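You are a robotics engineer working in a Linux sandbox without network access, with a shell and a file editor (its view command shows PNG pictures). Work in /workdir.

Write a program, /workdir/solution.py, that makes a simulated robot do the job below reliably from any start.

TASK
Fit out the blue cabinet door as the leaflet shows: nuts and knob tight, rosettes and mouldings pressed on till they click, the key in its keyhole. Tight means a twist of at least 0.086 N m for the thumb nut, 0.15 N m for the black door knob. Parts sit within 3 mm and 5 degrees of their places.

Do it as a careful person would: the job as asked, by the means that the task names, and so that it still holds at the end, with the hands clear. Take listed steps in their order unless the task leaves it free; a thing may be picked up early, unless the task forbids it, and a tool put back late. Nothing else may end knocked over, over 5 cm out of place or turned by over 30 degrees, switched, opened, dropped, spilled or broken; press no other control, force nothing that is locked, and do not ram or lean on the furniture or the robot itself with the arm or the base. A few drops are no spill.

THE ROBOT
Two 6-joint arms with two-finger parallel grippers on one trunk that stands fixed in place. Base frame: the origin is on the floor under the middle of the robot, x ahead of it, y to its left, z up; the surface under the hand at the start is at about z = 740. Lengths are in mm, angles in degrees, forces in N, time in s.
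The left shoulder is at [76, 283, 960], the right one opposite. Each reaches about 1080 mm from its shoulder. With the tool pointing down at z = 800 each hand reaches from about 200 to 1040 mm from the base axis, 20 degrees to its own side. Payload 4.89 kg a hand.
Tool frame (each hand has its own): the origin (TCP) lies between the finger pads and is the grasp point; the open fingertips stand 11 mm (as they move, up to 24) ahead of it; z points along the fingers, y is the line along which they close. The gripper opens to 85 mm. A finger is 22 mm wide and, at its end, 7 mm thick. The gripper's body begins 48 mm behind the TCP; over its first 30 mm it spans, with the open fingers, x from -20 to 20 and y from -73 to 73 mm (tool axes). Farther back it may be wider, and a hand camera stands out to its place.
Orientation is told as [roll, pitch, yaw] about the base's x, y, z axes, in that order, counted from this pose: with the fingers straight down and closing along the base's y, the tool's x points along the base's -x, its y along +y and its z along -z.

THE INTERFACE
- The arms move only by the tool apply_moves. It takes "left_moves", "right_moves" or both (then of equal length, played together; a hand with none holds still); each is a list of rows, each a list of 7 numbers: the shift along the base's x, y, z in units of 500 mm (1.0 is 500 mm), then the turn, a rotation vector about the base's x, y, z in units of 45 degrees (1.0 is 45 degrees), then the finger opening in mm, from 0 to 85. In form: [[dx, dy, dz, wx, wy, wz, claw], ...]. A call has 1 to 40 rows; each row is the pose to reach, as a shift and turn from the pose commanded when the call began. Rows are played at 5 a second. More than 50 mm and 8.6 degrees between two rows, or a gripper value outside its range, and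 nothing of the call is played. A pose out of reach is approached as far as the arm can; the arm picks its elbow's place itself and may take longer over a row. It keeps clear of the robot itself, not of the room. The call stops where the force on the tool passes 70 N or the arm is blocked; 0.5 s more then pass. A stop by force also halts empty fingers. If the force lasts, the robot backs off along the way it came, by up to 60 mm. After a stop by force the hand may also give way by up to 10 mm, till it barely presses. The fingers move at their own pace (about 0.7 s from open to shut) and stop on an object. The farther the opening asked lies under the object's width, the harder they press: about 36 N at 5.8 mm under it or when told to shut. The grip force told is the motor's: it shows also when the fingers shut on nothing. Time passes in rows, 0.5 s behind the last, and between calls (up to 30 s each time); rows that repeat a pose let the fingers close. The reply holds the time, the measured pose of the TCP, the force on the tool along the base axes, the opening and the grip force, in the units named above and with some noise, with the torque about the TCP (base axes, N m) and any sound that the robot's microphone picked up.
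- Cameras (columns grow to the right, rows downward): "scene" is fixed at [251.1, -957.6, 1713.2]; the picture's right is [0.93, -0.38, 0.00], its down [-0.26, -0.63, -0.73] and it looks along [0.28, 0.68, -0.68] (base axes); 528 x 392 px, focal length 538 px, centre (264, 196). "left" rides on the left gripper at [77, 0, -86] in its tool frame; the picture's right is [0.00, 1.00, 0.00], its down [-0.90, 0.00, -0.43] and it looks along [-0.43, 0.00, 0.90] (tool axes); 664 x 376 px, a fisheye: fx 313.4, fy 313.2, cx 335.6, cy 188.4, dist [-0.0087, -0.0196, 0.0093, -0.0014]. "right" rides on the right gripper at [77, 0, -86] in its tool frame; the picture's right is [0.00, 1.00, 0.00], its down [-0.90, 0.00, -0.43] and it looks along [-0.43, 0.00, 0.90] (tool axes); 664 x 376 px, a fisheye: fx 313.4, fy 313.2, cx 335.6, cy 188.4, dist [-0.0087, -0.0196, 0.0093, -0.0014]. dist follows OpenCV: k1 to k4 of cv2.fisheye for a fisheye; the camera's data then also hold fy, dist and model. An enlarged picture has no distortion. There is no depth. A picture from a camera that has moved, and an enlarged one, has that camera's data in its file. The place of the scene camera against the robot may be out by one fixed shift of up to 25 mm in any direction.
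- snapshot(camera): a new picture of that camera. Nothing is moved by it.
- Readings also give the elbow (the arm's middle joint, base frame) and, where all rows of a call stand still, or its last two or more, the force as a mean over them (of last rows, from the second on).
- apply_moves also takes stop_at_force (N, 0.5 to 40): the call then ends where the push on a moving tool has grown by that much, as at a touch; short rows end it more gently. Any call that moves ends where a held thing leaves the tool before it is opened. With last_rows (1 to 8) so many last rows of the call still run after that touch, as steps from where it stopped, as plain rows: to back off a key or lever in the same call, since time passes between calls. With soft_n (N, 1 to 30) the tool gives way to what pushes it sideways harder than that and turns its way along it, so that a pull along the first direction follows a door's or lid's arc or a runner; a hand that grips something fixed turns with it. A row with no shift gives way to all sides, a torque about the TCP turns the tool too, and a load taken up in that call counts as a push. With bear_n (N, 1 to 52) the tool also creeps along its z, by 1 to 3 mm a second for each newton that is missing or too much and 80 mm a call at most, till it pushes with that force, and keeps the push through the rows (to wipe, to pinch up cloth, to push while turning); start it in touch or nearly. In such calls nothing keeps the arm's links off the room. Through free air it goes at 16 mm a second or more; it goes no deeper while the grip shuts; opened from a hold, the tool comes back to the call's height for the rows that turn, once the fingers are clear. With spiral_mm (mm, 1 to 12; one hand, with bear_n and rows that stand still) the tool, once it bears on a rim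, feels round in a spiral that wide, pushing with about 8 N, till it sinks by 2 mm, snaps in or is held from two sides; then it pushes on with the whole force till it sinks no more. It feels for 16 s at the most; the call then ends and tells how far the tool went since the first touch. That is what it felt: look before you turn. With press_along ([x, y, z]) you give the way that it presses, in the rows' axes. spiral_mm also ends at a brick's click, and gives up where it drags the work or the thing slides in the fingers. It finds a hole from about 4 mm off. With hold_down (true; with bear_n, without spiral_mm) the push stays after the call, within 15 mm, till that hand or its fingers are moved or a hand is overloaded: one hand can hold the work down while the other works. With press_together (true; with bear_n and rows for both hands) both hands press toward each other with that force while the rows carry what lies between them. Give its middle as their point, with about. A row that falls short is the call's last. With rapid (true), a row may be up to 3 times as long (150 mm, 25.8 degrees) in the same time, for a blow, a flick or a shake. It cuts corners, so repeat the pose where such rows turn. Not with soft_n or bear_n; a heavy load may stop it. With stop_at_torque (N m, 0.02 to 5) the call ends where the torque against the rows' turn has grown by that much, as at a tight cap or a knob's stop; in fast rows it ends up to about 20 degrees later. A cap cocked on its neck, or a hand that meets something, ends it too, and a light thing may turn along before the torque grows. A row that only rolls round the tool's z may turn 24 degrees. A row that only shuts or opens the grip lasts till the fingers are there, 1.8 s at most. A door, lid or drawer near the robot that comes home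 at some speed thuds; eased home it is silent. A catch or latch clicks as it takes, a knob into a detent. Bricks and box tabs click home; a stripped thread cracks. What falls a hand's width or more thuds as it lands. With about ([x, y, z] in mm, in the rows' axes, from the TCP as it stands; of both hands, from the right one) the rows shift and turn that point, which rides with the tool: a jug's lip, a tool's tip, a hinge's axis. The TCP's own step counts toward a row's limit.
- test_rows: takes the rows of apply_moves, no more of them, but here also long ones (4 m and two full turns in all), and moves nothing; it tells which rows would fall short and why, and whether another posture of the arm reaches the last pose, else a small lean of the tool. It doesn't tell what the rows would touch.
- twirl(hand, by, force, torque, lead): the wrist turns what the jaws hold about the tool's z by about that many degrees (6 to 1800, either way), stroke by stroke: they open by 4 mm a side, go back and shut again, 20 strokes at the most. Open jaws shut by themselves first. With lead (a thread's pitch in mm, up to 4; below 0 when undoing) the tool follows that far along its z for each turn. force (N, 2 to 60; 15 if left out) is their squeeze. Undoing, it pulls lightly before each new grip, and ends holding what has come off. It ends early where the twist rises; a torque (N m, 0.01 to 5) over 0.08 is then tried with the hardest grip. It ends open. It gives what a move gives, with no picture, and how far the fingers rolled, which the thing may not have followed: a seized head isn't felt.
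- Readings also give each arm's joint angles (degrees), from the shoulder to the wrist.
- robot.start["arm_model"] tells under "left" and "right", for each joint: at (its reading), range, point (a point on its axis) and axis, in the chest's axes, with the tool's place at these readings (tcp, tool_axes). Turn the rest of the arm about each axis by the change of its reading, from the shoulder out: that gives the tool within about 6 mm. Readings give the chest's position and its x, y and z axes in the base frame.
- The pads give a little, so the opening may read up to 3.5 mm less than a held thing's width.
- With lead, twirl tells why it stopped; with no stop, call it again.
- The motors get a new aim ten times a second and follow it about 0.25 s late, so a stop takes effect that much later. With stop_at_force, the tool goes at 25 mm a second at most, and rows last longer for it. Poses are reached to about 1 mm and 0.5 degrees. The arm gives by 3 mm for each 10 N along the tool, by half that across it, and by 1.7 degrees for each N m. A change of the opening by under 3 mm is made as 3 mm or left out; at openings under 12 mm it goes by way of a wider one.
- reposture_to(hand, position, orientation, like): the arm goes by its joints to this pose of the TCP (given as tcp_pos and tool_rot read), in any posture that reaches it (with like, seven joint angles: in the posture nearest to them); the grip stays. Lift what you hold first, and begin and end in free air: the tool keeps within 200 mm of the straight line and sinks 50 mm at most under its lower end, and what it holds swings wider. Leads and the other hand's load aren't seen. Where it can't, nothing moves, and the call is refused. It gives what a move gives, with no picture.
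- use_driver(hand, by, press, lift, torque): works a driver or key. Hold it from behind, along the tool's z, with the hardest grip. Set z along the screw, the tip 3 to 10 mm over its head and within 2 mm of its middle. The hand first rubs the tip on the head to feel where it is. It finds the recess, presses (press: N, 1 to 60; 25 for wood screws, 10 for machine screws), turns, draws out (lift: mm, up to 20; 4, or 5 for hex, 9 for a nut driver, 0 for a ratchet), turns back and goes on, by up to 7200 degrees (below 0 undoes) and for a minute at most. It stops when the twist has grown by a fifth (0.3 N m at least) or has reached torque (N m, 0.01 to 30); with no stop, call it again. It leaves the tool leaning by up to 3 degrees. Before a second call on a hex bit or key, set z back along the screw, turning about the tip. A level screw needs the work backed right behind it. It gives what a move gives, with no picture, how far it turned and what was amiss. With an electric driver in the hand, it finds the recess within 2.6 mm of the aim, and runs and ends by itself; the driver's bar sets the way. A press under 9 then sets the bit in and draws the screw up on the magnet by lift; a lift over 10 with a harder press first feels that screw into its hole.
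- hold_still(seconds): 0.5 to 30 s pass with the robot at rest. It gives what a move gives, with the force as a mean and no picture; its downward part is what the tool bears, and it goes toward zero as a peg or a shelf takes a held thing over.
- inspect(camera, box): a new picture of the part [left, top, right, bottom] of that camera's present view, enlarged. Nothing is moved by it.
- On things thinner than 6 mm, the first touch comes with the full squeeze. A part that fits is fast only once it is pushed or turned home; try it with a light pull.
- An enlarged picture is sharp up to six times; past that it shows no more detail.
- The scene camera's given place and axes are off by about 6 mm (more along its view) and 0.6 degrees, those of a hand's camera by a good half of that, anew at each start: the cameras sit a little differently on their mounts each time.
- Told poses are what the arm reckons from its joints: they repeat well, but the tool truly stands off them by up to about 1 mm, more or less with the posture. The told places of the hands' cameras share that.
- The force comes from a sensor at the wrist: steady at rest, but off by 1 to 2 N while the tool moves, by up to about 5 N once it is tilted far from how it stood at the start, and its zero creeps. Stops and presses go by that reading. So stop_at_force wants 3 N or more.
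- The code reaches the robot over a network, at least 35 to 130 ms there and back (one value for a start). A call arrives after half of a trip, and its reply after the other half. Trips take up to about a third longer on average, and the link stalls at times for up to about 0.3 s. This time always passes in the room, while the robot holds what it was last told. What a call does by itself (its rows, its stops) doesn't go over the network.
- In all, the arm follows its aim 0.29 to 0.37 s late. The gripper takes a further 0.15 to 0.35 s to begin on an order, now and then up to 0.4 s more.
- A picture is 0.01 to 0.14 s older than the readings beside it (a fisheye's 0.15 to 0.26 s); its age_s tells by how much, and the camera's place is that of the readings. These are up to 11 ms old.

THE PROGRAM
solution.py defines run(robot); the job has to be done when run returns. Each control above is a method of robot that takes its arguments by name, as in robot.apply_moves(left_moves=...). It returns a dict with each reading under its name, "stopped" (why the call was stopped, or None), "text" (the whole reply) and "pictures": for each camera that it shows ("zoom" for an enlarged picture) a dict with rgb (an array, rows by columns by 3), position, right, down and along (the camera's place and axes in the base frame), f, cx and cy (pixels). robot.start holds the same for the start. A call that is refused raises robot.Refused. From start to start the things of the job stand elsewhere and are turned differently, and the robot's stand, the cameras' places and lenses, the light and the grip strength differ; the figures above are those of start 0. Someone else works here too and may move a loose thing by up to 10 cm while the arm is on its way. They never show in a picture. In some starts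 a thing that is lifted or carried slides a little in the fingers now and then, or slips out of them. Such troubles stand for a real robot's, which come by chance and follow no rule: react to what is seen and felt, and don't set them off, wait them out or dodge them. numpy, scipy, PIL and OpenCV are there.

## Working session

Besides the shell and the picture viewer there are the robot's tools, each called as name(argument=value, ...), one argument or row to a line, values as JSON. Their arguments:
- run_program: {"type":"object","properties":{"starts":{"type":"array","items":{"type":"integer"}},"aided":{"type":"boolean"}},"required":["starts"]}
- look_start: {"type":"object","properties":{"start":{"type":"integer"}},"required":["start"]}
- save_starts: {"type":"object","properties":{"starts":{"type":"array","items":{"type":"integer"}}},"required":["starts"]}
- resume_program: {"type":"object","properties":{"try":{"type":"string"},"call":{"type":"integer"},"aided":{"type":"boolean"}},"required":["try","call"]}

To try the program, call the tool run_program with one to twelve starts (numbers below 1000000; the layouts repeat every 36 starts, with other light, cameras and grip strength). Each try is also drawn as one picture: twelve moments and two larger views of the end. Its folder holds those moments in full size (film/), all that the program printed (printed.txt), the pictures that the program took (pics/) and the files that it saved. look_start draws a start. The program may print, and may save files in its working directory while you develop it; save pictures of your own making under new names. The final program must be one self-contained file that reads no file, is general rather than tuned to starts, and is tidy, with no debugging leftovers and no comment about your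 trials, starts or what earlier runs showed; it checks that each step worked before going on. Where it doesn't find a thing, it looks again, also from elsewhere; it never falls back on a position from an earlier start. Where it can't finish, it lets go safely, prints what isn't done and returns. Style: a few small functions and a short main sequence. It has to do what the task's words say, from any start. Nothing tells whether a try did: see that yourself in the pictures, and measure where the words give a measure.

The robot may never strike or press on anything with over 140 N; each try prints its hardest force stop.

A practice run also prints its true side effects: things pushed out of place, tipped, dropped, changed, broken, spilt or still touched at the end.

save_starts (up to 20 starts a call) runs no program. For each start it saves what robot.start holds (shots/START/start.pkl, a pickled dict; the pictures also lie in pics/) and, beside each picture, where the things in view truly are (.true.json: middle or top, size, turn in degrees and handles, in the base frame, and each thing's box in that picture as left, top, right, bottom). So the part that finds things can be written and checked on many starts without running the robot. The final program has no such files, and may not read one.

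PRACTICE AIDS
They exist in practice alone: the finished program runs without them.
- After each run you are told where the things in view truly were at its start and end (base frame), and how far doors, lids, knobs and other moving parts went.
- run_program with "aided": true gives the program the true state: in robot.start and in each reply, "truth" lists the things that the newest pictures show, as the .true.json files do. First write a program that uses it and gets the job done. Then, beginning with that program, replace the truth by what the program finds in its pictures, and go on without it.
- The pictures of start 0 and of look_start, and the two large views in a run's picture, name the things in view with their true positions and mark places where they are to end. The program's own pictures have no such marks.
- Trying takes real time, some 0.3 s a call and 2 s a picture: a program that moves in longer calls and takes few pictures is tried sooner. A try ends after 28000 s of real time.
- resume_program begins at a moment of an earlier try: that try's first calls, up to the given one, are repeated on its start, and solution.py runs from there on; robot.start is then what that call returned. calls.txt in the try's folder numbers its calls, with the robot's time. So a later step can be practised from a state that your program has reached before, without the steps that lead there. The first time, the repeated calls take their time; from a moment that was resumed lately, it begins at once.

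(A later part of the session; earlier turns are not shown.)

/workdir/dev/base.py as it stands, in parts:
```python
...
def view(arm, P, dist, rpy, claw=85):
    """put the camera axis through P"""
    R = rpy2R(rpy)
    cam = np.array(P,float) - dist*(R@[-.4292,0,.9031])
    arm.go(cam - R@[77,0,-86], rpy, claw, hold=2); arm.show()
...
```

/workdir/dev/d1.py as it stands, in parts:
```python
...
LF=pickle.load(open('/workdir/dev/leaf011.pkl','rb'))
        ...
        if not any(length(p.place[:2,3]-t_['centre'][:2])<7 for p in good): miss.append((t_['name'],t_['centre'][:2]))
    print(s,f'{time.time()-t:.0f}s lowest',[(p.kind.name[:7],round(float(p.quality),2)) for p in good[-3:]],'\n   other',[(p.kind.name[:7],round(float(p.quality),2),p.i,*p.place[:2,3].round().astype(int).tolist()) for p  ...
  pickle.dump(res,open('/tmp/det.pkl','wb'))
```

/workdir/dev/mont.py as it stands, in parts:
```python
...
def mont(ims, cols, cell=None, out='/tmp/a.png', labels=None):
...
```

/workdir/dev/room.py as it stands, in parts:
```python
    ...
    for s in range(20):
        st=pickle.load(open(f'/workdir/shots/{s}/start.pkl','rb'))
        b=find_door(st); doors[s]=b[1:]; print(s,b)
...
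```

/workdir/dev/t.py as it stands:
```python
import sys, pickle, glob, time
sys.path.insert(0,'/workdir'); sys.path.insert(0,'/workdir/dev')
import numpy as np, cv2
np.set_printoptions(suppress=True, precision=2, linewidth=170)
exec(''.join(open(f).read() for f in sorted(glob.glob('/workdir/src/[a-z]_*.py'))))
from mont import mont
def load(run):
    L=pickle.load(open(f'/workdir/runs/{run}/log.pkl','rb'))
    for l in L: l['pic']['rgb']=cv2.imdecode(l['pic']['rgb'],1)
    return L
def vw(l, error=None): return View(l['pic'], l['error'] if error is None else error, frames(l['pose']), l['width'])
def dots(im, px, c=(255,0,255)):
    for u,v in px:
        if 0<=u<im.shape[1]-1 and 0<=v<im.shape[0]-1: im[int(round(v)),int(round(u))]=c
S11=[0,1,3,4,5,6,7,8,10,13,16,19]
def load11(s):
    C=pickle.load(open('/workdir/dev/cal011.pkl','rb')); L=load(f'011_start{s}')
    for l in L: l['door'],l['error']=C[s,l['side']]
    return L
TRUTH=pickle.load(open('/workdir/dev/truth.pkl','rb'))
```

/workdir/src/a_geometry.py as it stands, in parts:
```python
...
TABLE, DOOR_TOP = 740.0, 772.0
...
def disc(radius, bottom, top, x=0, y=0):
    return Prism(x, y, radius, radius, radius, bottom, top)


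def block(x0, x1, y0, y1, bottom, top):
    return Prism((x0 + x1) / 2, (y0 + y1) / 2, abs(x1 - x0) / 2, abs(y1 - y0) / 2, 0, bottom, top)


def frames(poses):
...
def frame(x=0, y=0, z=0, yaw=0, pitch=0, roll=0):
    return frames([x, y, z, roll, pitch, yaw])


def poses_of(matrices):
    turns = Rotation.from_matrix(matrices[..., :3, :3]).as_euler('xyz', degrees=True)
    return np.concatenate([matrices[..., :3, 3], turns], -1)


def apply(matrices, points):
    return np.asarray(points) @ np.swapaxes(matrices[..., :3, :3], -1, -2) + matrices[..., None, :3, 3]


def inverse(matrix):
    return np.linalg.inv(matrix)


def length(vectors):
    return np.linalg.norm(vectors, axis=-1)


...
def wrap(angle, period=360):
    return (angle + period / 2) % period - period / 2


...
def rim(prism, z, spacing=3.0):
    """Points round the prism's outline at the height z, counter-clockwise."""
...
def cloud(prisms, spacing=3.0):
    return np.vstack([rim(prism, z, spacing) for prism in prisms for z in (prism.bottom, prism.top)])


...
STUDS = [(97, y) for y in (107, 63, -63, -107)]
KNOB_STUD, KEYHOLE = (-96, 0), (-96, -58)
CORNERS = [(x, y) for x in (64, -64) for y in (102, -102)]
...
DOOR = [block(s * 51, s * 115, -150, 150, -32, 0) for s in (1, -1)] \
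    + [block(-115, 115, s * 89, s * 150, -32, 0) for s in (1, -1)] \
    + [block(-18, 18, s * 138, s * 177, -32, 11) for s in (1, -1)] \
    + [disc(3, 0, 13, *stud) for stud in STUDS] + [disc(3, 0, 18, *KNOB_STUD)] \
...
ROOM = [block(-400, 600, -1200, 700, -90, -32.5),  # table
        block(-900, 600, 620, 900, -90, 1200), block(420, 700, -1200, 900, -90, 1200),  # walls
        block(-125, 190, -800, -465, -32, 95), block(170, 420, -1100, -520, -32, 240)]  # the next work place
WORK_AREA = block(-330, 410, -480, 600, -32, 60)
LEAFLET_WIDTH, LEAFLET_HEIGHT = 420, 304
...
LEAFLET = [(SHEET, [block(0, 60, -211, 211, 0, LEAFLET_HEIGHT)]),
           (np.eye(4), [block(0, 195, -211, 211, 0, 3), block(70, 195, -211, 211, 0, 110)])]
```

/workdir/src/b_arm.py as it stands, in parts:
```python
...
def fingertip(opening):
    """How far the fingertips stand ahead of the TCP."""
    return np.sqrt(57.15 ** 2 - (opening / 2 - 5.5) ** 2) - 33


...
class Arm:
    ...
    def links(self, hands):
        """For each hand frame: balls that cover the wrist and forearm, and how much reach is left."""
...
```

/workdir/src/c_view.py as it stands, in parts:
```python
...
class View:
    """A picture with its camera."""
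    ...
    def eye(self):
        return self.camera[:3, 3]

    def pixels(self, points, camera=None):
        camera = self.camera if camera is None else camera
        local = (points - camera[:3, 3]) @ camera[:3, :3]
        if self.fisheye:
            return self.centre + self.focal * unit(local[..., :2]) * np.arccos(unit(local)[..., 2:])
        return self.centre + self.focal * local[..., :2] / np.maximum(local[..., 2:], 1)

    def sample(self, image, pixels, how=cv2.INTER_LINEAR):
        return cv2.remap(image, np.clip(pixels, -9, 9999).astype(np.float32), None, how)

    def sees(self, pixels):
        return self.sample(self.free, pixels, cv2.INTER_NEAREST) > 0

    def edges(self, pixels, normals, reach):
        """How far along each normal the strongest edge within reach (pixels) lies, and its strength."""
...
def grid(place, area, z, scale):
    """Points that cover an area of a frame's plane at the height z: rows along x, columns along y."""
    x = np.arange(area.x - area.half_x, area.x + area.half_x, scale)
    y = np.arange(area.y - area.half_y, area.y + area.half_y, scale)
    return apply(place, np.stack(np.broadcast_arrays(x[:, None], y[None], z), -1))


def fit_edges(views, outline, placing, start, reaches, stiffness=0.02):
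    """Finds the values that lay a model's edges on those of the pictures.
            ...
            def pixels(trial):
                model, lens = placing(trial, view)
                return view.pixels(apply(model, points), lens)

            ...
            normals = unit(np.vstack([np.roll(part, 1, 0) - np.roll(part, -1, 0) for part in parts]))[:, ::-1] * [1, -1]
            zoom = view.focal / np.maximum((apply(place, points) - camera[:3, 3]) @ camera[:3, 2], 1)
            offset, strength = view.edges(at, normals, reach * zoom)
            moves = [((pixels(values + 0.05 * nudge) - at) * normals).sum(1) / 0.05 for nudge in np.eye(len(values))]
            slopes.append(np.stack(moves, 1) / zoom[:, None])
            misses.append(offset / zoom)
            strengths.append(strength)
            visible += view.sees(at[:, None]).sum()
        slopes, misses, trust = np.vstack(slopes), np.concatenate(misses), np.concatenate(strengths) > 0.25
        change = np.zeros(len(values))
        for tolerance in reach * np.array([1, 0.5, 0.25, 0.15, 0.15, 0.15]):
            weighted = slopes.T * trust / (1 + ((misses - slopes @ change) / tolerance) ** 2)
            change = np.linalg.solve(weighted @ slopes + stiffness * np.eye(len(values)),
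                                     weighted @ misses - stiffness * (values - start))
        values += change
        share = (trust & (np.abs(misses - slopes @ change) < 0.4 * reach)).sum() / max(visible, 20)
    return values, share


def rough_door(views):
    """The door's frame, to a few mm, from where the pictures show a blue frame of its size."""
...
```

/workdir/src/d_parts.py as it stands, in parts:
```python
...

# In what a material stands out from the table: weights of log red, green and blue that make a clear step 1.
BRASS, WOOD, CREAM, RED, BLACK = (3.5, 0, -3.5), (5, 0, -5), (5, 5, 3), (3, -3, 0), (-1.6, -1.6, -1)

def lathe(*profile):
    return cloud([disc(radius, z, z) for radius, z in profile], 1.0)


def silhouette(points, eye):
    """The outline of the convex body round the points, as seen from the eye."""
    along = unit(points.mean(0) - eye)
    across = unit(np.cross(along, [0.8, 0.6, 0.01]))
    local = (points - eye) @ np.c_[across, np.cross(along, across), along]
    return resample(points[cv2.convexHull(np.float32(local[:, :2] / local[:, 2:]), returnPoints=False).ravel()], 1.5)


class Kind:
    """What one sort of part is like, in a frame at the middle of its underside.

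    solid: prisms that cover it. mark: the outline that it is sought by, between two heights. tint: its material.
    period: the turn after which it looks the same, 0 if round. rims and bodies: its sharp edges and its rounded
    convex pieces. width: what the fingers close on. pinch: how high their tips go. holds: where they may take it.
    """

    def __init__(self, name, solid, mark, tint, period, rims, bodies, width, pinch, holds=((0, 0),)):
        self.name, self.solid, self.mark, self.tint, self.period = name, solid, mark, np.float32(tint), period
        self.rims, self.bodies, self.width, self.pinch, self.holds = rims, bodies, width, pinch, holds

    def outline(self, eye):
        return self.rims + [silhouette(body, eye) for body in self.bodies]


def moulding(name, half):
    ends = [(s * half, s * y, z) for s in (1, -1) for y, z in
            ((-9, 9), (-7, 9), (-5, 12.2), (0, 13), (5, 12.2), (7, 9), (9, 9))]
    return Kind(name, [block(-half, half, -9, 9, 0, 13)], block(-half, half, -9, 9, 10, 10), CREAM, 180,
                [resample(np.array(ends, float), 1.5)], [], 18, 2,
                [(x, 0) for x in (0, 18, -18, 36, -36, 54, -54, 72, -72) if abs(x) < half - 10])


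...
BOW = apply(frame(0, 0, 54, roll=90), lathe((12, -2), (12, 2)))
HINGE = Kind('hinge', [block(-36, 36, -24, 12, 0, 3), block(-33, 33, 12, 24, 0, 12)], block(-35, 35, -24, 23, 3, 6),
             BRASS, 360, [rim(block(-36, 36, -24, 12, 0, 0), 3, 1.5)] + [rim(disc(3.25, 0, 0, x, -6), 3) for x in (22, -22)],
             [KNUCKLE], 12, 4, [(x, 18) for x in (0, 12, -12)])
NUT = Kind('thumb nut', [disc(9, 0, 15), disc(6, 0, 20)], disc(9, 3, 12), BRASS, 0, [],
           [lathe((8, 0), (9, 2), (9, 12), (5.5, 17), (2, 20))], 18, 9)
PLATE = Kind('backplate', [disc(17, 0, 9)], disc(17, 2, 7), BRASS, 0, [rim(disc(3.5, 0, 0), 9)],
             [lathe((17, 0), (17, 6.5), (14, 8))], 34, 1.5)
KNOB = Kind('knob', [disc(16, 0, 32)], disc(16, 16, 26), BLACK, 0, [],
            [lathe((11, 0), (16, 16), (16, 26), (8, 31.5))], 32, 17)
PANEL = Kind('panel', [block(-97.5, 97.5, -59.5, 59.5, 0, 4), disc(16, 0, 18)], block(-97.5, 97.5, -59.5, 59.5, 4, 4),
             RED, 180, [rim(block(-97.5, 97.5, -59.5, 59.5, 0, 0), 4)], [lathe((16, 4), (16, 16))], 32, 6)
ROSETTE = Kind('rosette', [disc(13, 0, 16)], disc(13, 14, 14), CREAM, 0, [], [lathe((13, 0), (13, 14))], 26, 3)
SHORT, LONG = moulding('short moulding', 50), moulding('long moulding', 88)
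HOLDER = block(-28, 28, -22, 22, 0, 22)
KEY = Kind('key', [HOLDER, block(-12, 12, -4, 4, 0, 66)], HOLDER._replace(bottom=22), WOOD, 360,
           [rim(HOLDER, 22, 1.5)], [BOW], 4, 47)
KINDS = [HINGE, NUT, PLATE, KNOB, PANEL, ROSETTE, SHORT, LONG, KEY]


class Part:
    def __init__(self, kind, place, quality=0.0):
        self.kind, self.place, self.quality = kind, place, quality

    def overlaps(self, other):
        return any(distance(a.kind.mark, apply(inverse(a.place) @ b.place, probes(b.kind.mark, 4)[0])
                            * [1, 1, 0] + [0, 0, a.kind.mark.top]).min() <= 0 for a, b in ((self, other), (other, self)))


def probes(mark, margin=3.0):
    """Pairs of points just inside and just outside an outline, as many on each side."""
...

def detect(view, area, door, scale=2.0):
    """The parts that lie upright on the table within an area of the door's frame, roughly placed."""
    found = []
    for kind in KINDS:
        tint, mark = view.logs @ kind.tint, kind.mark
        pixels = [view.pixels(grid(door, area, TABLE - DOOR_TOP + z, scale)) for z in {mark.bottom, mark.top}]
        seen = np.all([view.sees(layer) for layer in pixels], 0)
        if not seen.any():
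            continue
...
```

```bash
cd /workdir; python - <<'E'
s=open('/workdir/src/d_parts.py').read()
a=s.index('# In what a material'); b=s.index('def lathe')
s=s[:a]+'''# step: weights of log red, green and blue that make the step from the table to the material about 1 or more.
# least, most: the range of its red-to-green and green-to-blue log ratios, counted from the table's.
Material = namedtuple('Material', 'step least most')
BRASS = Material((3, 0, -3), (0.08, 0.38), (0.5, 2))
WOOD = Material((6, 0, -6), (0.13, 0.13), (0.33, 0.4))
CREAM = Material((2, 3, 2), (-0.1, -0.12), (0.17, 0.3))
RED = Material((4, -4, 0), (0.25, -0.3), (1, 0.1))
BLACK = Material((-1.3, -1.3, -1), (-0.15, -0.2), (0.25, 0.25))


'''+s[b:]
s=s.replace("tint: its material.\n    period","\n    period").replace("mark, tint, period, rims","mark, material, period, rims").replace("self.mark, self.tint, self.period = name, solid, mark, np.float32(tint), period","self.mark, self.material, self.period = name, solid, mark, material, period")
a=s.index('def detect'); 
s=s[:a]+'''def candidates(view, kind, hues, area, door, scale=2.0):
    """Where on the table an outline of this kind has its material inside and a step to something else all round."""
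    mark, material = kind.mark, kind.material
    layers = [view.pixels(grid(door, area, TABLE - DOOR_TOP + z, scale)) for z in {mark.bottom, mark.top}]
    seen = np.all([view.sees(layer) for layer in layers], 0)
    matching = cv2.inRange(hues, material.least, material.most)
    fits = np.all([view.sample(matching, layer) > 127 for layer in layers], 0)
    if not (seen & fits).any():
        return
    level = np.min([view.sample(view.logs @ np.float32(material.step), layer) for layer in layers], 0)
    size, pad = int(2 * mark.half_y / scale) + 5, int(125 / scale)
    smooth = cv2.blur(np.where(seen, level, np.median(level[seen])), (size // 2, size // 2))
    cells = np.argwhere(seen & (cv2.morphologyEx(smooth, cv2.MORPH_TOPHAT, np.ones((size, size))) > 0.4)
                        & (cv2.blur(np.float32(fits), (size // 2, size // 2)) > 0.3))
    inside, outside = (np.pad(np.where(seen, layer, np.nan), pad, constant_values=np.nan)
                       for layer in (level - 9 * ~fits, level))
    stride, turns, scores = [inside.shape[1], 1], np.arange(0, 180 if kind.period else 1, 200 / mark.half_x), []
    for yaw in turns:
        inner, outer = (((cells + pad) @ stride)[:, None] + np.int64(np.rint(apply(frame(yaw=yaw), points)[:, :2] / scale))
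                        @ stride for points in probes(mark))
        step = inside.ravel()[inner] - outside.ravel()[outer]
        scores.append(np.nansum(np.clip(2.5 * step - 1.25, -1, 1) + 0.02 * np.clip(step, 0, 4), 1) / step.shape[1])
    score, turn = np.max(scores, 0), turns[np.argmax(scores, 0)]
    while len(score) and score.max() > 0.35:
        best = score.argmax()
        x, y = cells[best] * scale + [area.x - area.half_x, area.y - area.half_y]
        yield Part(kind, door @ frame(x, y, TABLE - DOOR_TOP, turn[best]), score[best])
        score[length(cells - cells[best]) * scale < 1.5 * mark.half_y + 5] = 0


def measure(view, kind, place, reach=4.0):
    """Slides and turns a part from this frame onto the picture's edges. Its quality tells how well they fit."""
    fine = max(0.8, 2 * length(place[:3, 3] - view.eye) / view.focal)

    def placing(values, view):
        return place @ frame(values[0], values[1], 0, values[2] if kind.period else 0), view.camera

    values, share = fit_edges([view], kind.outline, placing, np.zeros(3), np.geomspace(max(reach, fine), fine, 4))
    return Part(kind, placing(values, view)[0], share)


def detect(view, area, door):
    """The parts that stand upright on the table within an area of the door's frame."""
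    hues = view.logs[..., :2] - view.logs[..., 1:]
    table = view.pixels(grid(door, WORK_AREA, TABLE - DOOR_TOP, 6))
    if not view.sees(table).any():
        return []
    hues -= np.median(view.sample(hues, table)[view.sees(table)], 0)
    found = []
    for rough in best_apart([part for kind in KINDS for part in candidates(view, kind, hues, area, door)]):
        ways = [measure(view, rough.kind, rough.place @ frame(yaw=yaw))
                for yaw in ((0, 180) if rough.kind.period == 360 else (0,))]
        part = max(ways, key=lambda way: way.quality)
        part.votes, part.share = rough.quality, part.quality
        part.quality = (part.quality + rough.quality) / 2
        found.append(part)
    return found


def best_apart(parts):
    """The best of the parts that don't overlap; a large one goes before the small ones that its pieces resemble."""
    kept = []
    for part in sorted(parts, key=lambda part: -part.quality - 0.15 * np.log(part.kind.mark.half_x * part.kind.mark.half_y)):
        if not any(part.overlaps(other) for other in kept):
            kept.append(part)
    return kept
'''
open('/workdir/src/d_parts.py','w').write(s)
s=open('/workdir/src/c_view.py').read()
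s=s.replace("""        slopes, misses, trust = np.vstack(slopes), np.concatenate(misses), np.concatenate(strengths) > 0.25
""","""        slopes, misses, trust = np.vstack(slopes), np.concatenate(misses), np.clip(np.concatenate(strengths) - 0.2, 0, 1)
""").replace("share = (trust & (np.abs(misses - slopes @ change) < 0.4 * reach)).sum() / max(visible, 20)","share = trust @ (np.abs(misses - slopes @ change) < 0.4 * reach) / max(visible, 20)")
open('/workdir/src/c_view.py','w').write(s)
s=open('/workdir/dev/d1.py').read()
s=s.replace("round(float(p.quality),2)","round(float(p.votes),2),round(float(p.share),2)").replace("for p in good[-3:]]","for p in sorted(good,key=lambda p:p.quality)[:3]],'flip',[round(wrap(poses_of(p.place)[5]-t_['yaw'])) for p in good if p.kind.period==360 for t_ in TRUTH[s] if length(p.place[:2,3]-t_['centre'][:2])<7]").replace("for p in bad[:6]","for p in sorted(bad,key=lambda p:-p.quality)[:5]")
open('/workdir/dev/d1.py','w').write(s)
E
python dev/d1.py
```

```text
0 9s lowest [('knob', 0.66, 0.55), ('hinge', 0.87, 0.61), ('thumb n', 0.98, 0.78)] flip [0, 0, 0] 
   other [('short m', 1.06, 1.0, 8, 674, -316), ('short m', 1.06, 1.0, 8, 625, -417), ('knob', 0.64, 0.69, 15, 620, 141), ('knob', 0.75, 0.32, 17, 767, 130), ('rosette', 0.42, 0.35, 16, 756, -48)] 7  
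1 7s lowest [('knob', 0.88, 0.47), ('hinge', 0.9, 0.55), ('hinge', 0.86, 0.63)] flip [180, 1, 0] 
   other [('short m', 1.05, 0.99, 7, 991, -402), ('short m', 1.07, 0.89, 6, 872, -138), ('knob', 0.58, 0.54, 15, 721, 140), ('long mo', 0.37, 0.08, 5, 762, -123)] 4  
3 7s lowest [('hinge', 0.86, 0.52), ('knob', 0.71, 0.72), ('hinge', 0.92, 0.7)] flip [-180, 0, 0] 
   other [('short m', 1.07, 0.99, 7, 909, -271), ('short m', 1.05, 0.95, 7, 1083, -314), ('knob', 0.58, 0.65, 15, 771, 141), ('knob', 0.38, 0.33, 18, 674, 127), ('knob', 0.39, 0.21, 17, 874, 128)] 6  
4 7s lowest [('knob', 0.36, 0.66), ('thumb n', 0.72, 0.77), ('hinge', 0.93, 0.6)] flip [-180, 0, 0] 
   other [('short m', 1.05, 1.0, 5, 800, -252), ('short m', 1.05, 0.97, 6, 945, -321), ('knob', 0.6, 0.55, 15, 670, 141), ('rosette', 0.37, 0.31, 15, 644, 146), ('short m', 0.37, 0.14, 8, 691, -473)] 6  
5 9s lowest [('thumb n', 0.64, 0.68), ('knob', 0.84, 0.63), ('hinge', 0.86, 0.8)] flip [180, 0, 0] 
   other [('short m', 1.05, 1.0, 6, 891, -330), ('short m', 1.06, 0.92, 7, 764, -250), ('knob', 0.63, 0.62, 15, 719, 142), ('knob', 0.56, 0.41, 16, 823, 118), ('short m', 0.46, 0.48, 6, 727, -103)] 6  
6 8s lowest [('hinge', 0.93, 0.5), ('hinge', 0.86, 0.62), ('knob', 0.81, 0.67)] flip [0, 180, -1] 
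   other [('short m', 1.06, 0.99, 8, 721, -162), ('short m', 1.05, 1.0, 7, 772, -266), ('knob', 0.37, 0.33, 15, 621, 243), ('short m', 0.35, 0.11, 4, 655, -133)] 4  
7 9s lowest [('knob', 0.66, 0.66), ('hinge', 0.87, 0.64), ('hinge', 0.86, 0.81)] flip [180, 0, 0] 
   other [('short m', 1.04, 0.88, 15, 604, -56), ('short m', 0.73, 0.96, 7, 832, -483), ('knob', 0.61, 0.6, 15, 621, 141), ('long mo', 0.38, 0.21, 5, 613, -35)] 4  
8 9s lowest [('thumb n', 0.62, 0.68), ('knob', 0.81, 0.57), ('hinge', 0.8, 0.61)] flip [0, 0, 0] 
   other [('short m', 1.05, 1.0, 7, 907, -426), ('short m', 1.05, 0.98, 7, 1051, -289), ('knob', 0.6, 0.6, 15, 770, 142), ('rosette', 0.53, 0.15, 18, 899, 119), ('long mo', 0.39, 0.14, 6, 812, 35)] 5  
10 8s lowest [('knob', 0.8, 0.46), ('hinge', 0.86, 0.65), ('thumb n', 0.95, 0.68)] flip [180, 0, 0] 
   other [('short m', 1.08, 1.0, 5, 644, 17), ('short m', 1.06, 0.99, 7, 743, -284), ('short m', 0.43, 0.6, 6, 663, -12), ('knob', 0.41, 0.39, 15, 622, 191), ('short m', 0.39, 0.07, 5, 612, -44)] 5  
13 9s lowest [('knob', 0.72, 0.58), ('hinge', 0.87, 0.74), ('thumb n', 0.8, 0.84)] flip [0, 0, 0] 
   other [('short m', 1.07, 0.99, 6, 712, 8), ('short m', 1.06, 1.0, 6, 863, -186), ('knob', 0.57, 0.5, 15, 721, 191), ('long mo', 0.49, 0.45, 6, 764, -54), ('knob', 0.42, 0.3, 18, 816, 180)] 7  
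16 10s lowest [('hinge', 0.8, 0.52), ('knob', 0.81, 0.65), ('hinge', 0.86, 0.7)] flip [-1, 0, -1] 
   other [('short m', 1.06, 0.99, 7, 947, -425), ('rosette', 0.75, 0.93, 6, 901, 91), ('knob', 0.58, 0.5, 15, 771, 192), ('knob', 0.39, 0.35, 8, 772, -448), ('knob', 0.36, 0.27, 17, 875, 173)] 5  
19 9s lowest [('backpla', 0.75, 0.77), ('knob', 0.91, 0.61), ('hinge', 0.9, 0.76)] flip [0, 1, 0] 
   other [('short m', 1.05, 0.99, 6, 978, -340), ('short m', 0.92, 0.95, 16, 724, -13), ('knob', 0.63, 0.55, 15, 720, 142), ('short m', 0.42, 0.47, 16, 685, -54), ('knob', 0.4, 0.26, 18, 816, 130)] 6  
```

```bash
cd /workdir; cat > dev/d3.py <<'E'
from d1 import *
ims=[];lab=[]
def crop(v,F,k,half):
    px=v.pixels(np.vstack([apply(F,o) for o in k.outline(apply(inverse(F),[v.eye])[0])])); c=px.mean(0); h=half*v.focal/length(v.eye-F[:3,3]); sc=100/h
    M=np.array([[sc,0,100-c[0]*sc],[0,sc,100-c[1]*sc]]); im=cv2.warpAffine(v.rgb,M,(200,200),flags=cv2.INTER_CUBIC); dots(im,px*sc+M[:,2]); return im
if __name__=='__main__':
  for k,half in ((KNOB,35),(HINGE,50)):
   for s in S11:
    L=load11(s); door=L[-1]['door']; t_=[t for t in TRUTH[s] if t['name'].endswith(k.name)][0]; F=frame(*t_['centre'][:2],740,t_['yaw'])
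    l=min([l for l in L if l['tag']=='survey' and vw(l).sees(vw(l).pixels(F[None,None,:3,3]))[0,0]],key=lambda l:length(vw(l).eye-F[:3,3])); v=vw(l)
    p=measure(v,k,F); ims.append(crop(v,p.place,k,half)); lab.append(f'{s} {p.quality:.2f}')
  for s,i in ((0,15),(3,15),(0,17),(5,16),(4,15),(16,6),(0,12),(0,2)):
    L=load11(s); door=L[-1]['door']; v=vw(L[i]); K=Kind('c',[],None,None,0,[rim(DOOR[4],z) for z in (-32,11)],[],0,0); ims.append(crop(v,door,K,50)); lab.append('clamp')
  mont(ims,8,labels=lab)
E
python dev/d3.py
```

```text
(no output)
```

View /tmp/a.png

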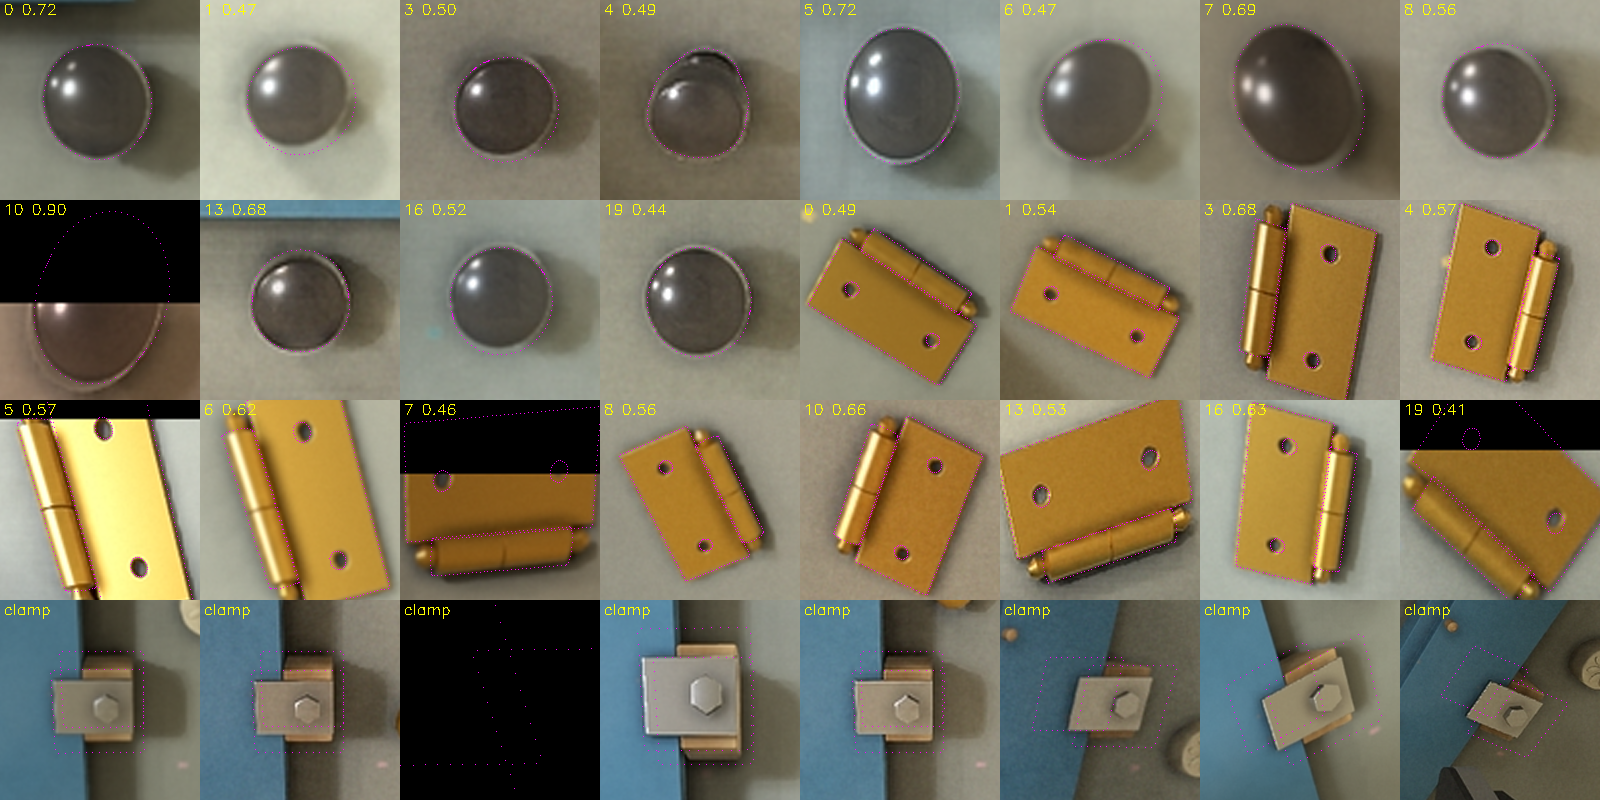

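```bash
cd /workdir; python - <<'E'
s=open('/workdir/src/d_parts.py').read()
s=s.replace("""disc(16, 16, 26), BLACK, 0, [],
            [lathe((11, 0), (16, 16), (16, 26), (8, 31.5))], 32, 17)""","""disc(15, 24, 26), BLACK, 0, [],
            [lathe((15, 23), (15, 27), (8, 31.5))], 32, 17)""")
s=s.replace("""    def __init__(self, name, solid, mark, material, period, rims, bodies, width, pinch, holds=((0, 0),)):
""","""    def __init__(self, name, solid, mark, material, period, rims, bodies, width, pinch, holds=(np.eye(4),)):
""")
s=s.replace("""        return self.rims + [silhouette(body, eye) for body in self.bodies]
""","""        return self.rims + [silhouette(body, eye) for body in self.bodies]

    def grips(self, leans=(0,)):
        \"\"\"Hand frames, in the part's frame, in which the fingers can close on it; a leaning hand pinches by a corner.\"\"\"
        low = self.pinch if self.period else 1.2
        return np.array([hold @ frame(0, 0, low + 3 * np.sin(np.radians(abs(lean))) if lean else self.pinch, yaw, lean)
                         @ frame(-8 * np.sign(lean), 0, fingertip(self.width))
                         for hold in self.holds for lean in leans for yaw in range(0, 360, 15 if self.width in (32, 34, 26) or not self.period else 180)])
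""")
s=s.replace("[(x, 0) for x in (0, 18,","[frame(x) for x in (0, 18,").replace("[(x, 18) for x in (0, 12, -12)]","[frame(x, 18) for x in (0, 12, -12)]")
s=s.replace("[rim(HOLDER, 22, 1.5)], [BOW], 4, 47)","[rim(HOLDER, 22, 1.5)], [BOW], 4, 39, [KEY_TIP])").replace("HOLDER = block(","KEY_TIP = frame(-4, 0, 8, pitch=5)  # the key stands in its holder, leaning toward its bit\nHOLDER = block(")
s=s.replace("yaw in range(0, 360, 15 if self.width in (32, 34, 26) or not self.period else 180)","yaw in range(0, 360, 180 if self.width < 20 and self.period else 15)")
s=s.replace("KINDS = [HINGE, NUT, PLATE, KNOB, PANEL, ROSETTE, SHORT, LONG, KEY]\n","""KINDS = [HINGE, NUT, PLATE, KNOB, PANEL, ROSETTE, SHORT, LONG, KEY]

# The leaflet's steps. entry: how far above its seat a part first meets its stud, dowel or hole.
Seat = namedtuple('Seat', 'kind place entry')
SEATS = [Seat(HINGE, frame(103, y, 0, -90), 13) for y in (85, -85)] \\
    + [Seat(NUT, frame(*stud, 3), 10) for stud in STUDS] \\
    + [Seat(PLATE, frame(*KNOB_STUD), 18), Seat(KNOB, frame(*KNOB_STUD, 9), 10), Seat(PANEL, frame(0, 0, -5, 90), 14)] \\
    + [Seat(ROSETTE, frame(*corner), 8) for corner in CORNERS] \\
    + [Seat(SHORT, frame(0, y), 8) for y in (102, -102)] + [Seat(LONG, frame(x, 0, 0, 90), 8) for x in (64, -64)] \\
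    + [Seat(KEY, frame(*KEYHOLE, -16, -90) @ inverse(KEY_TIP), 17)]
""")
open('/workdir/src/d_parts.py','w').write(s)
s=open('/workdir/src/a_geometry.py').read()
s=s.replace("block(-18, 18, s * 138, s * 177, -32, 11)","block(-18, 18, s * 134, s * 175, -32, 11)")
s=s.replace("WORK_AREA =","TRUNK = block(-250, 170, -500, 500, 0, 1060)  # in the base frame\nWORK_AREA =")
open('/workdir/src/a_geometry.py','w').write(s)
E
cat > src/e_bench.py <<'E'


# ---------------------------------------------------------------- what is where, and how to get there

CARRY = TABLE + 88  # a carried part's underside clears everything on the table and the door at this height


def hover(hand, part_place):
    """The pose above a hand frame at which the part that it holds there is at the carrying height."""
    poses = poses_of(hand)
    poses[..., 2] += CARRY - part_place[..., 2, 3]
    return poses


def body(kind):
    """Points that cover a carried part."""
    return cloud([block(-12, 12, -3, 3, 8, 66)] if kind is KEY else kind.solid, 12)


class Bench:
    def __init__(self, robot):
        self.arms = [Arm(robot, 'right'), Arm(robot, 'left')]
        self.door = rough_door([View(picture) for picture in robot.start['pictures'].values()])
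        self.leaflet = None
        self.loose, self.fitted = [], []

    def furniture(self):
        if self.leaflet is None:
            return [(self.door, ROOM + DOOR + [block(200, 420, -330, 330, -32, 240)])]
        return [(self.door, ROOM + DOOR)] + [(self.leaflet @ place, prisms) for place, prisms in LEAFLET]

    def obstacles(self, arm, without=None, more=()):
        resting = [(frames(other.rest), [disc(100, -30, 330)]) for other in self.arms if other is not arm]
        parts = [(part.place, part.kind.solid) for part in [*self.loose, *self.fitted, *more] if part is not without]
        return self.furniture() + [(np.eye(4), [TRUNK])] + resting + parts

    def ease(self, arm, hands, places, opening, obstacles):
        """How well the hand comes straight down to each frame, for a part at the places: -inf if it can't."""
        low = poses_of(hands)
        high = hover(hands, places)
        score, ok = np.full(len(hands), -np.inf), arm.links(hands)[2] > 0
        if ok.any():
            gaps = np.min([arm.gaps(low[ok] + share * (high - low)[ok], opening, obstacles) for share in (0, 0.3, 1)], 0)
            tight = (np.maximum(8 - gaps, 0) ** 2).sum(1) + 0.3 * np.maximum(40 - gaps[:, -1], 0)
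            score[ok] = np.where(gaps.min(1) > 0.4, -tight - 0.1 * np.abs(low[ok, 5]), -np.inf)
        return score

    def goals(self, arm, seat):
        """The frames in which a part sits right in this seat."""
        return np.array([arm.door @ seat.place @ frame(yaw=yaw) for yaw in range(0, 360, seat.kind.period or 15)])

    def direct(self, part, seat, more=()):
        """The best (ease, arm, grip, goal) for taking a part straight to its seat with an upright hand, or None."""
        kind, plans = part.kind, []
        grips = kind.grips()
        for arm in self.arms:
            obstacles = self.obstacles(arm, part, more)
            taking = self.ease(arm, part.place @ grips, part.place, kind.width + 5, obstacles)
            taking -= 0.5 * np.abs(grips[:, 0, 3])
            if taking.max() == -np.inf:
                continue
            usable = np.argsort(-taking)[:np.isfinite(taking).sum() if kind.period else 1]
            goals = self.goals(arm, seat)
            for goal_grips, goal in ((grips[usable], goal) for goal in goals):
                score = taking[usable] + self.ease(arm, goal @ goal_grips, goal, kind.width + 5, self.obstacles(arm, part))
                plans.append((score.max(), arm, goal_grips[score.argmax()], goal))
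        return max((plan for plan in plans if np.isfinite(plan[0])), key=lambda plan: plan[0], default=None)
E
cat > dev/p1.py <<'E'
from d1 import *
import types
def bench(s):
    L=load11(s); R=types.SimpleNamespace(start=pickle.load(open(f'/workdir/shots/{s}/start.pkl','rb')))
    B=Bench(R); B.door=L[-1]['door']; B.leaflet=LF[s]
    for a in B.arms: a.door=B.door
    res=pickle.load(open('/tmp/det.pkl','rb'))[s]; K={k.name:k for k in KINDS}
    ps=best_apart([Part(K[n],F,q) for n,F,q,i in res])
    for k in KINDS: B.loose+=sorted([p for p in ps if p.kind is k],key=lambda p:-p.quality)[:sum(x.kind is k for x in SEATS)]
    for p in B.loose:
        if p.kind is KEY and p.place[1,0]>0: p.place=p.place@frame(yaw=180)
    return B
if __name__=='__main__':
  for s in S11:
    B=bench(s); t=time.time(); out=[]
    for p in B.loose:
        seats=[x for x in SEATS if x.kind is p.kind]; i0=[x.kind for x in SEATS].index(p.kind)
        B.fitted=[Part(x.kind,B.door@x.place) for x in SEATS[:i0]]
        ok=[B.direct(p,x) is not None for x in seats]
        if not any(ok):
            lean=[]
            for le in (0,15,30,40):
                g=p.kind.grips((le,-le)); 
                if any(B.ease(a,p.place@g,p.place,p.kind.width+5,Bench.obstacles(B,a,p)[:5]+[(q.place,q.kind.solid) for q in B.loose if q is not p]).max()>-np.inf for a in B.arms): lean.append(le)
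            out.append((p.kind.name[:7],*poses_of(inverse(B.door)@p.place)[[0,1,5]].round().astype(int).tolist(),lean))
    print(s,B.door[:2,3].round(),len(B.loose),f'{time.time()-t:.0f}s',out)
E
python dev/d1.py | cut -c1-250 | grep -v other; python dev/p1.py
```

```text
0 8s lowest [('knob', 0.61, 0.68), ('hinge', 0.87, 0.61), ('thumb n', 0.98, 0.78)] flip [0, 0, 0] 
1 7s lowest [('hinge', 0.9, 0.55), ('hinge', 0.86, 0.63), ('knob', 0.79, 0.86)] flip [180, 1, 0] 
3 7s lowest [('hinge', 0.86, 0.52), ('knob', 0.69, 0.89), ('hinge', 0.92, 0.7)] flip [-180, 0, 0] 
4 6s lowest [('thumb n', 0.72, 0.77), ('hinge', 0.93, 0.6), ('hinge', 0.86, 0.71)] flip [-180, 0, 0] 
5 6s lowest [('thumb n', 0.64, 0.68), ('knob', 0.76, 0.57), ('hinge', 0.86, 0.8)] flip [180, 0, 0] 
6 6s lowest [('hinge', 0.93, 0.5), ('hinge', 0.86, 0.62), ('key', 0.77, 0.76)] flip [0, 180, -1] 
7 7s lowest [('hinge', 0.87, 0.64), ('knob', 0.79, 0.75), ('hinge', 0.86, 0.81)] flip [180, 0, 0] 
8 7s lowest [('thumb n', 0.62, 0.68), ('hinge', 0.8, 0.61), ('hinge', 0.86, 0.78)] flip [0, 0, 0] 
10 6s lowest [('knob', 0.68, 0.81), ('hinge', 0.86, 0.65), ('thumb n', 0.95, 0.68)] flip [180, 0, 0] 
13 6s lowest [('knob', 0.48, 0.72), ('hinge', 0.87, 0.74), ('thumb n', 0.8, 0.84)] flip [0, 0, 0] 
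16 6s lowest [('hinge', 0.8, 0.52), ('hinge', 0.86, 0.7), ('knob', 0.68, 0.88)] flip [-1, 0, -1] 
19 7s lowest [('knob', 0.67, 0.76), ('backpla', 0.75, 0.77), ('hinge', 0.9, 0.76)] flip [0, 1, 0] 
0 [619. -40.] 18 7s [('backpla', 348, 270, 0, [15, 30, 40]), ('rosette', 31, 521, 0, [30, 40]), ('rosette', -22, 44, 0, [0, 15, 30, 40])]
1 [721. -41.] 18 5s [('thumb n', 57, 159, 0, []), ('thumb n', 17, 454, 0, [15, 30, 40]), ('rosette', -61, 452, 0, [15, 30, 40]), ('rosette', 203, 451, 0, [15, 30, 40]), ('short m', 270, -361, 8, [15])]
3 [770. -41.] 18 3s [('hinge', -85, 307, 163, [0, 15, 30, 40]), ('hinge', -267, 377, 141, [0, 15, 30, 40]), ('thumb n', -142, 465, 0, [15, 30, 40]), ('thumb n', 142, 43, 0, [15]), ('rosette', 8, -11, 0, [0, 15, 30, 40]), ('rosette', 73, 507, 0, [30, 40]), ('rosette', -13, 53, 0, [0, 15, 30, 40]), ('short m', 314, -273, 119, [])]
4 [669. -40.] 18 7s [('hinge', 59, 514, 0, []), ('thumb n', -36, 524, 0, [30, 40]), ('knob', 332, 347, 0, [15, 30, 40]), ('rosette', 339, 256, 0, [30, 40])]
5 [719. -40.] 18 6s [('hinge', 43, 502, -106, [15, 30, 40]), ('rosette', 259, 395, 0, [15, 30, 40]), ('long mo', 313, -326, 70, [])]
6 [620.  60.] 18 6s [('rosette', 134, -91, 0, [0, 15])]
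7 [620. -40.] 18 8s [('hinge', 20, 542, 33, []), ('short m', -16, -16, 126, [0, 15, 30, 40]), ('short m', 212, -444, 38, [])]
8 [769. -40.] 18 4s [('hinge', 187, 376, 23, [0, 15, 30, 40]), ('thumb n', 287, 350, 0, [30, 40]), ('rosette', -56, 454, 0, [15, 30, 40]), ('rosette', 165, 224, 0, [15, 30, 40]), ('short m', 282, -249, 7, []), ('long mo', 144, 85, 77, [])]
10 [620.   9.] 18 7s [('hinge', 141, 470, -108, [15, 30, 40]), ('short m', 25, 7, 84, [])]
13 [720.  10.] 18 5s [('thumb n', 184, 445, 0, [15, 30, 40]), ('knob', 150, -30, 0, [15]), ('rosette', 137, 11, 0, []), ('short m', -8, -2, 48, [0, 15, 30, 40])]
16 [770.  10.] 18 4s [('hinge', -59, 527, 156, [40]), ('thumb n', 213, 471, 0, [15, 30, 40]), ('rosette', 131, 81, 0, [0]), ('short m', 177, -435, 6, [])]
19 [719. -39.] 18 5s [('thumb n', -101, 515, 0, [30, 40]), ('backpla', 132, -47, 0, [0]), ('rosette', 139, 109, 0, [0, 15]), ('short m', 4, 26, 152, [0, 15, 30, 40])]
```

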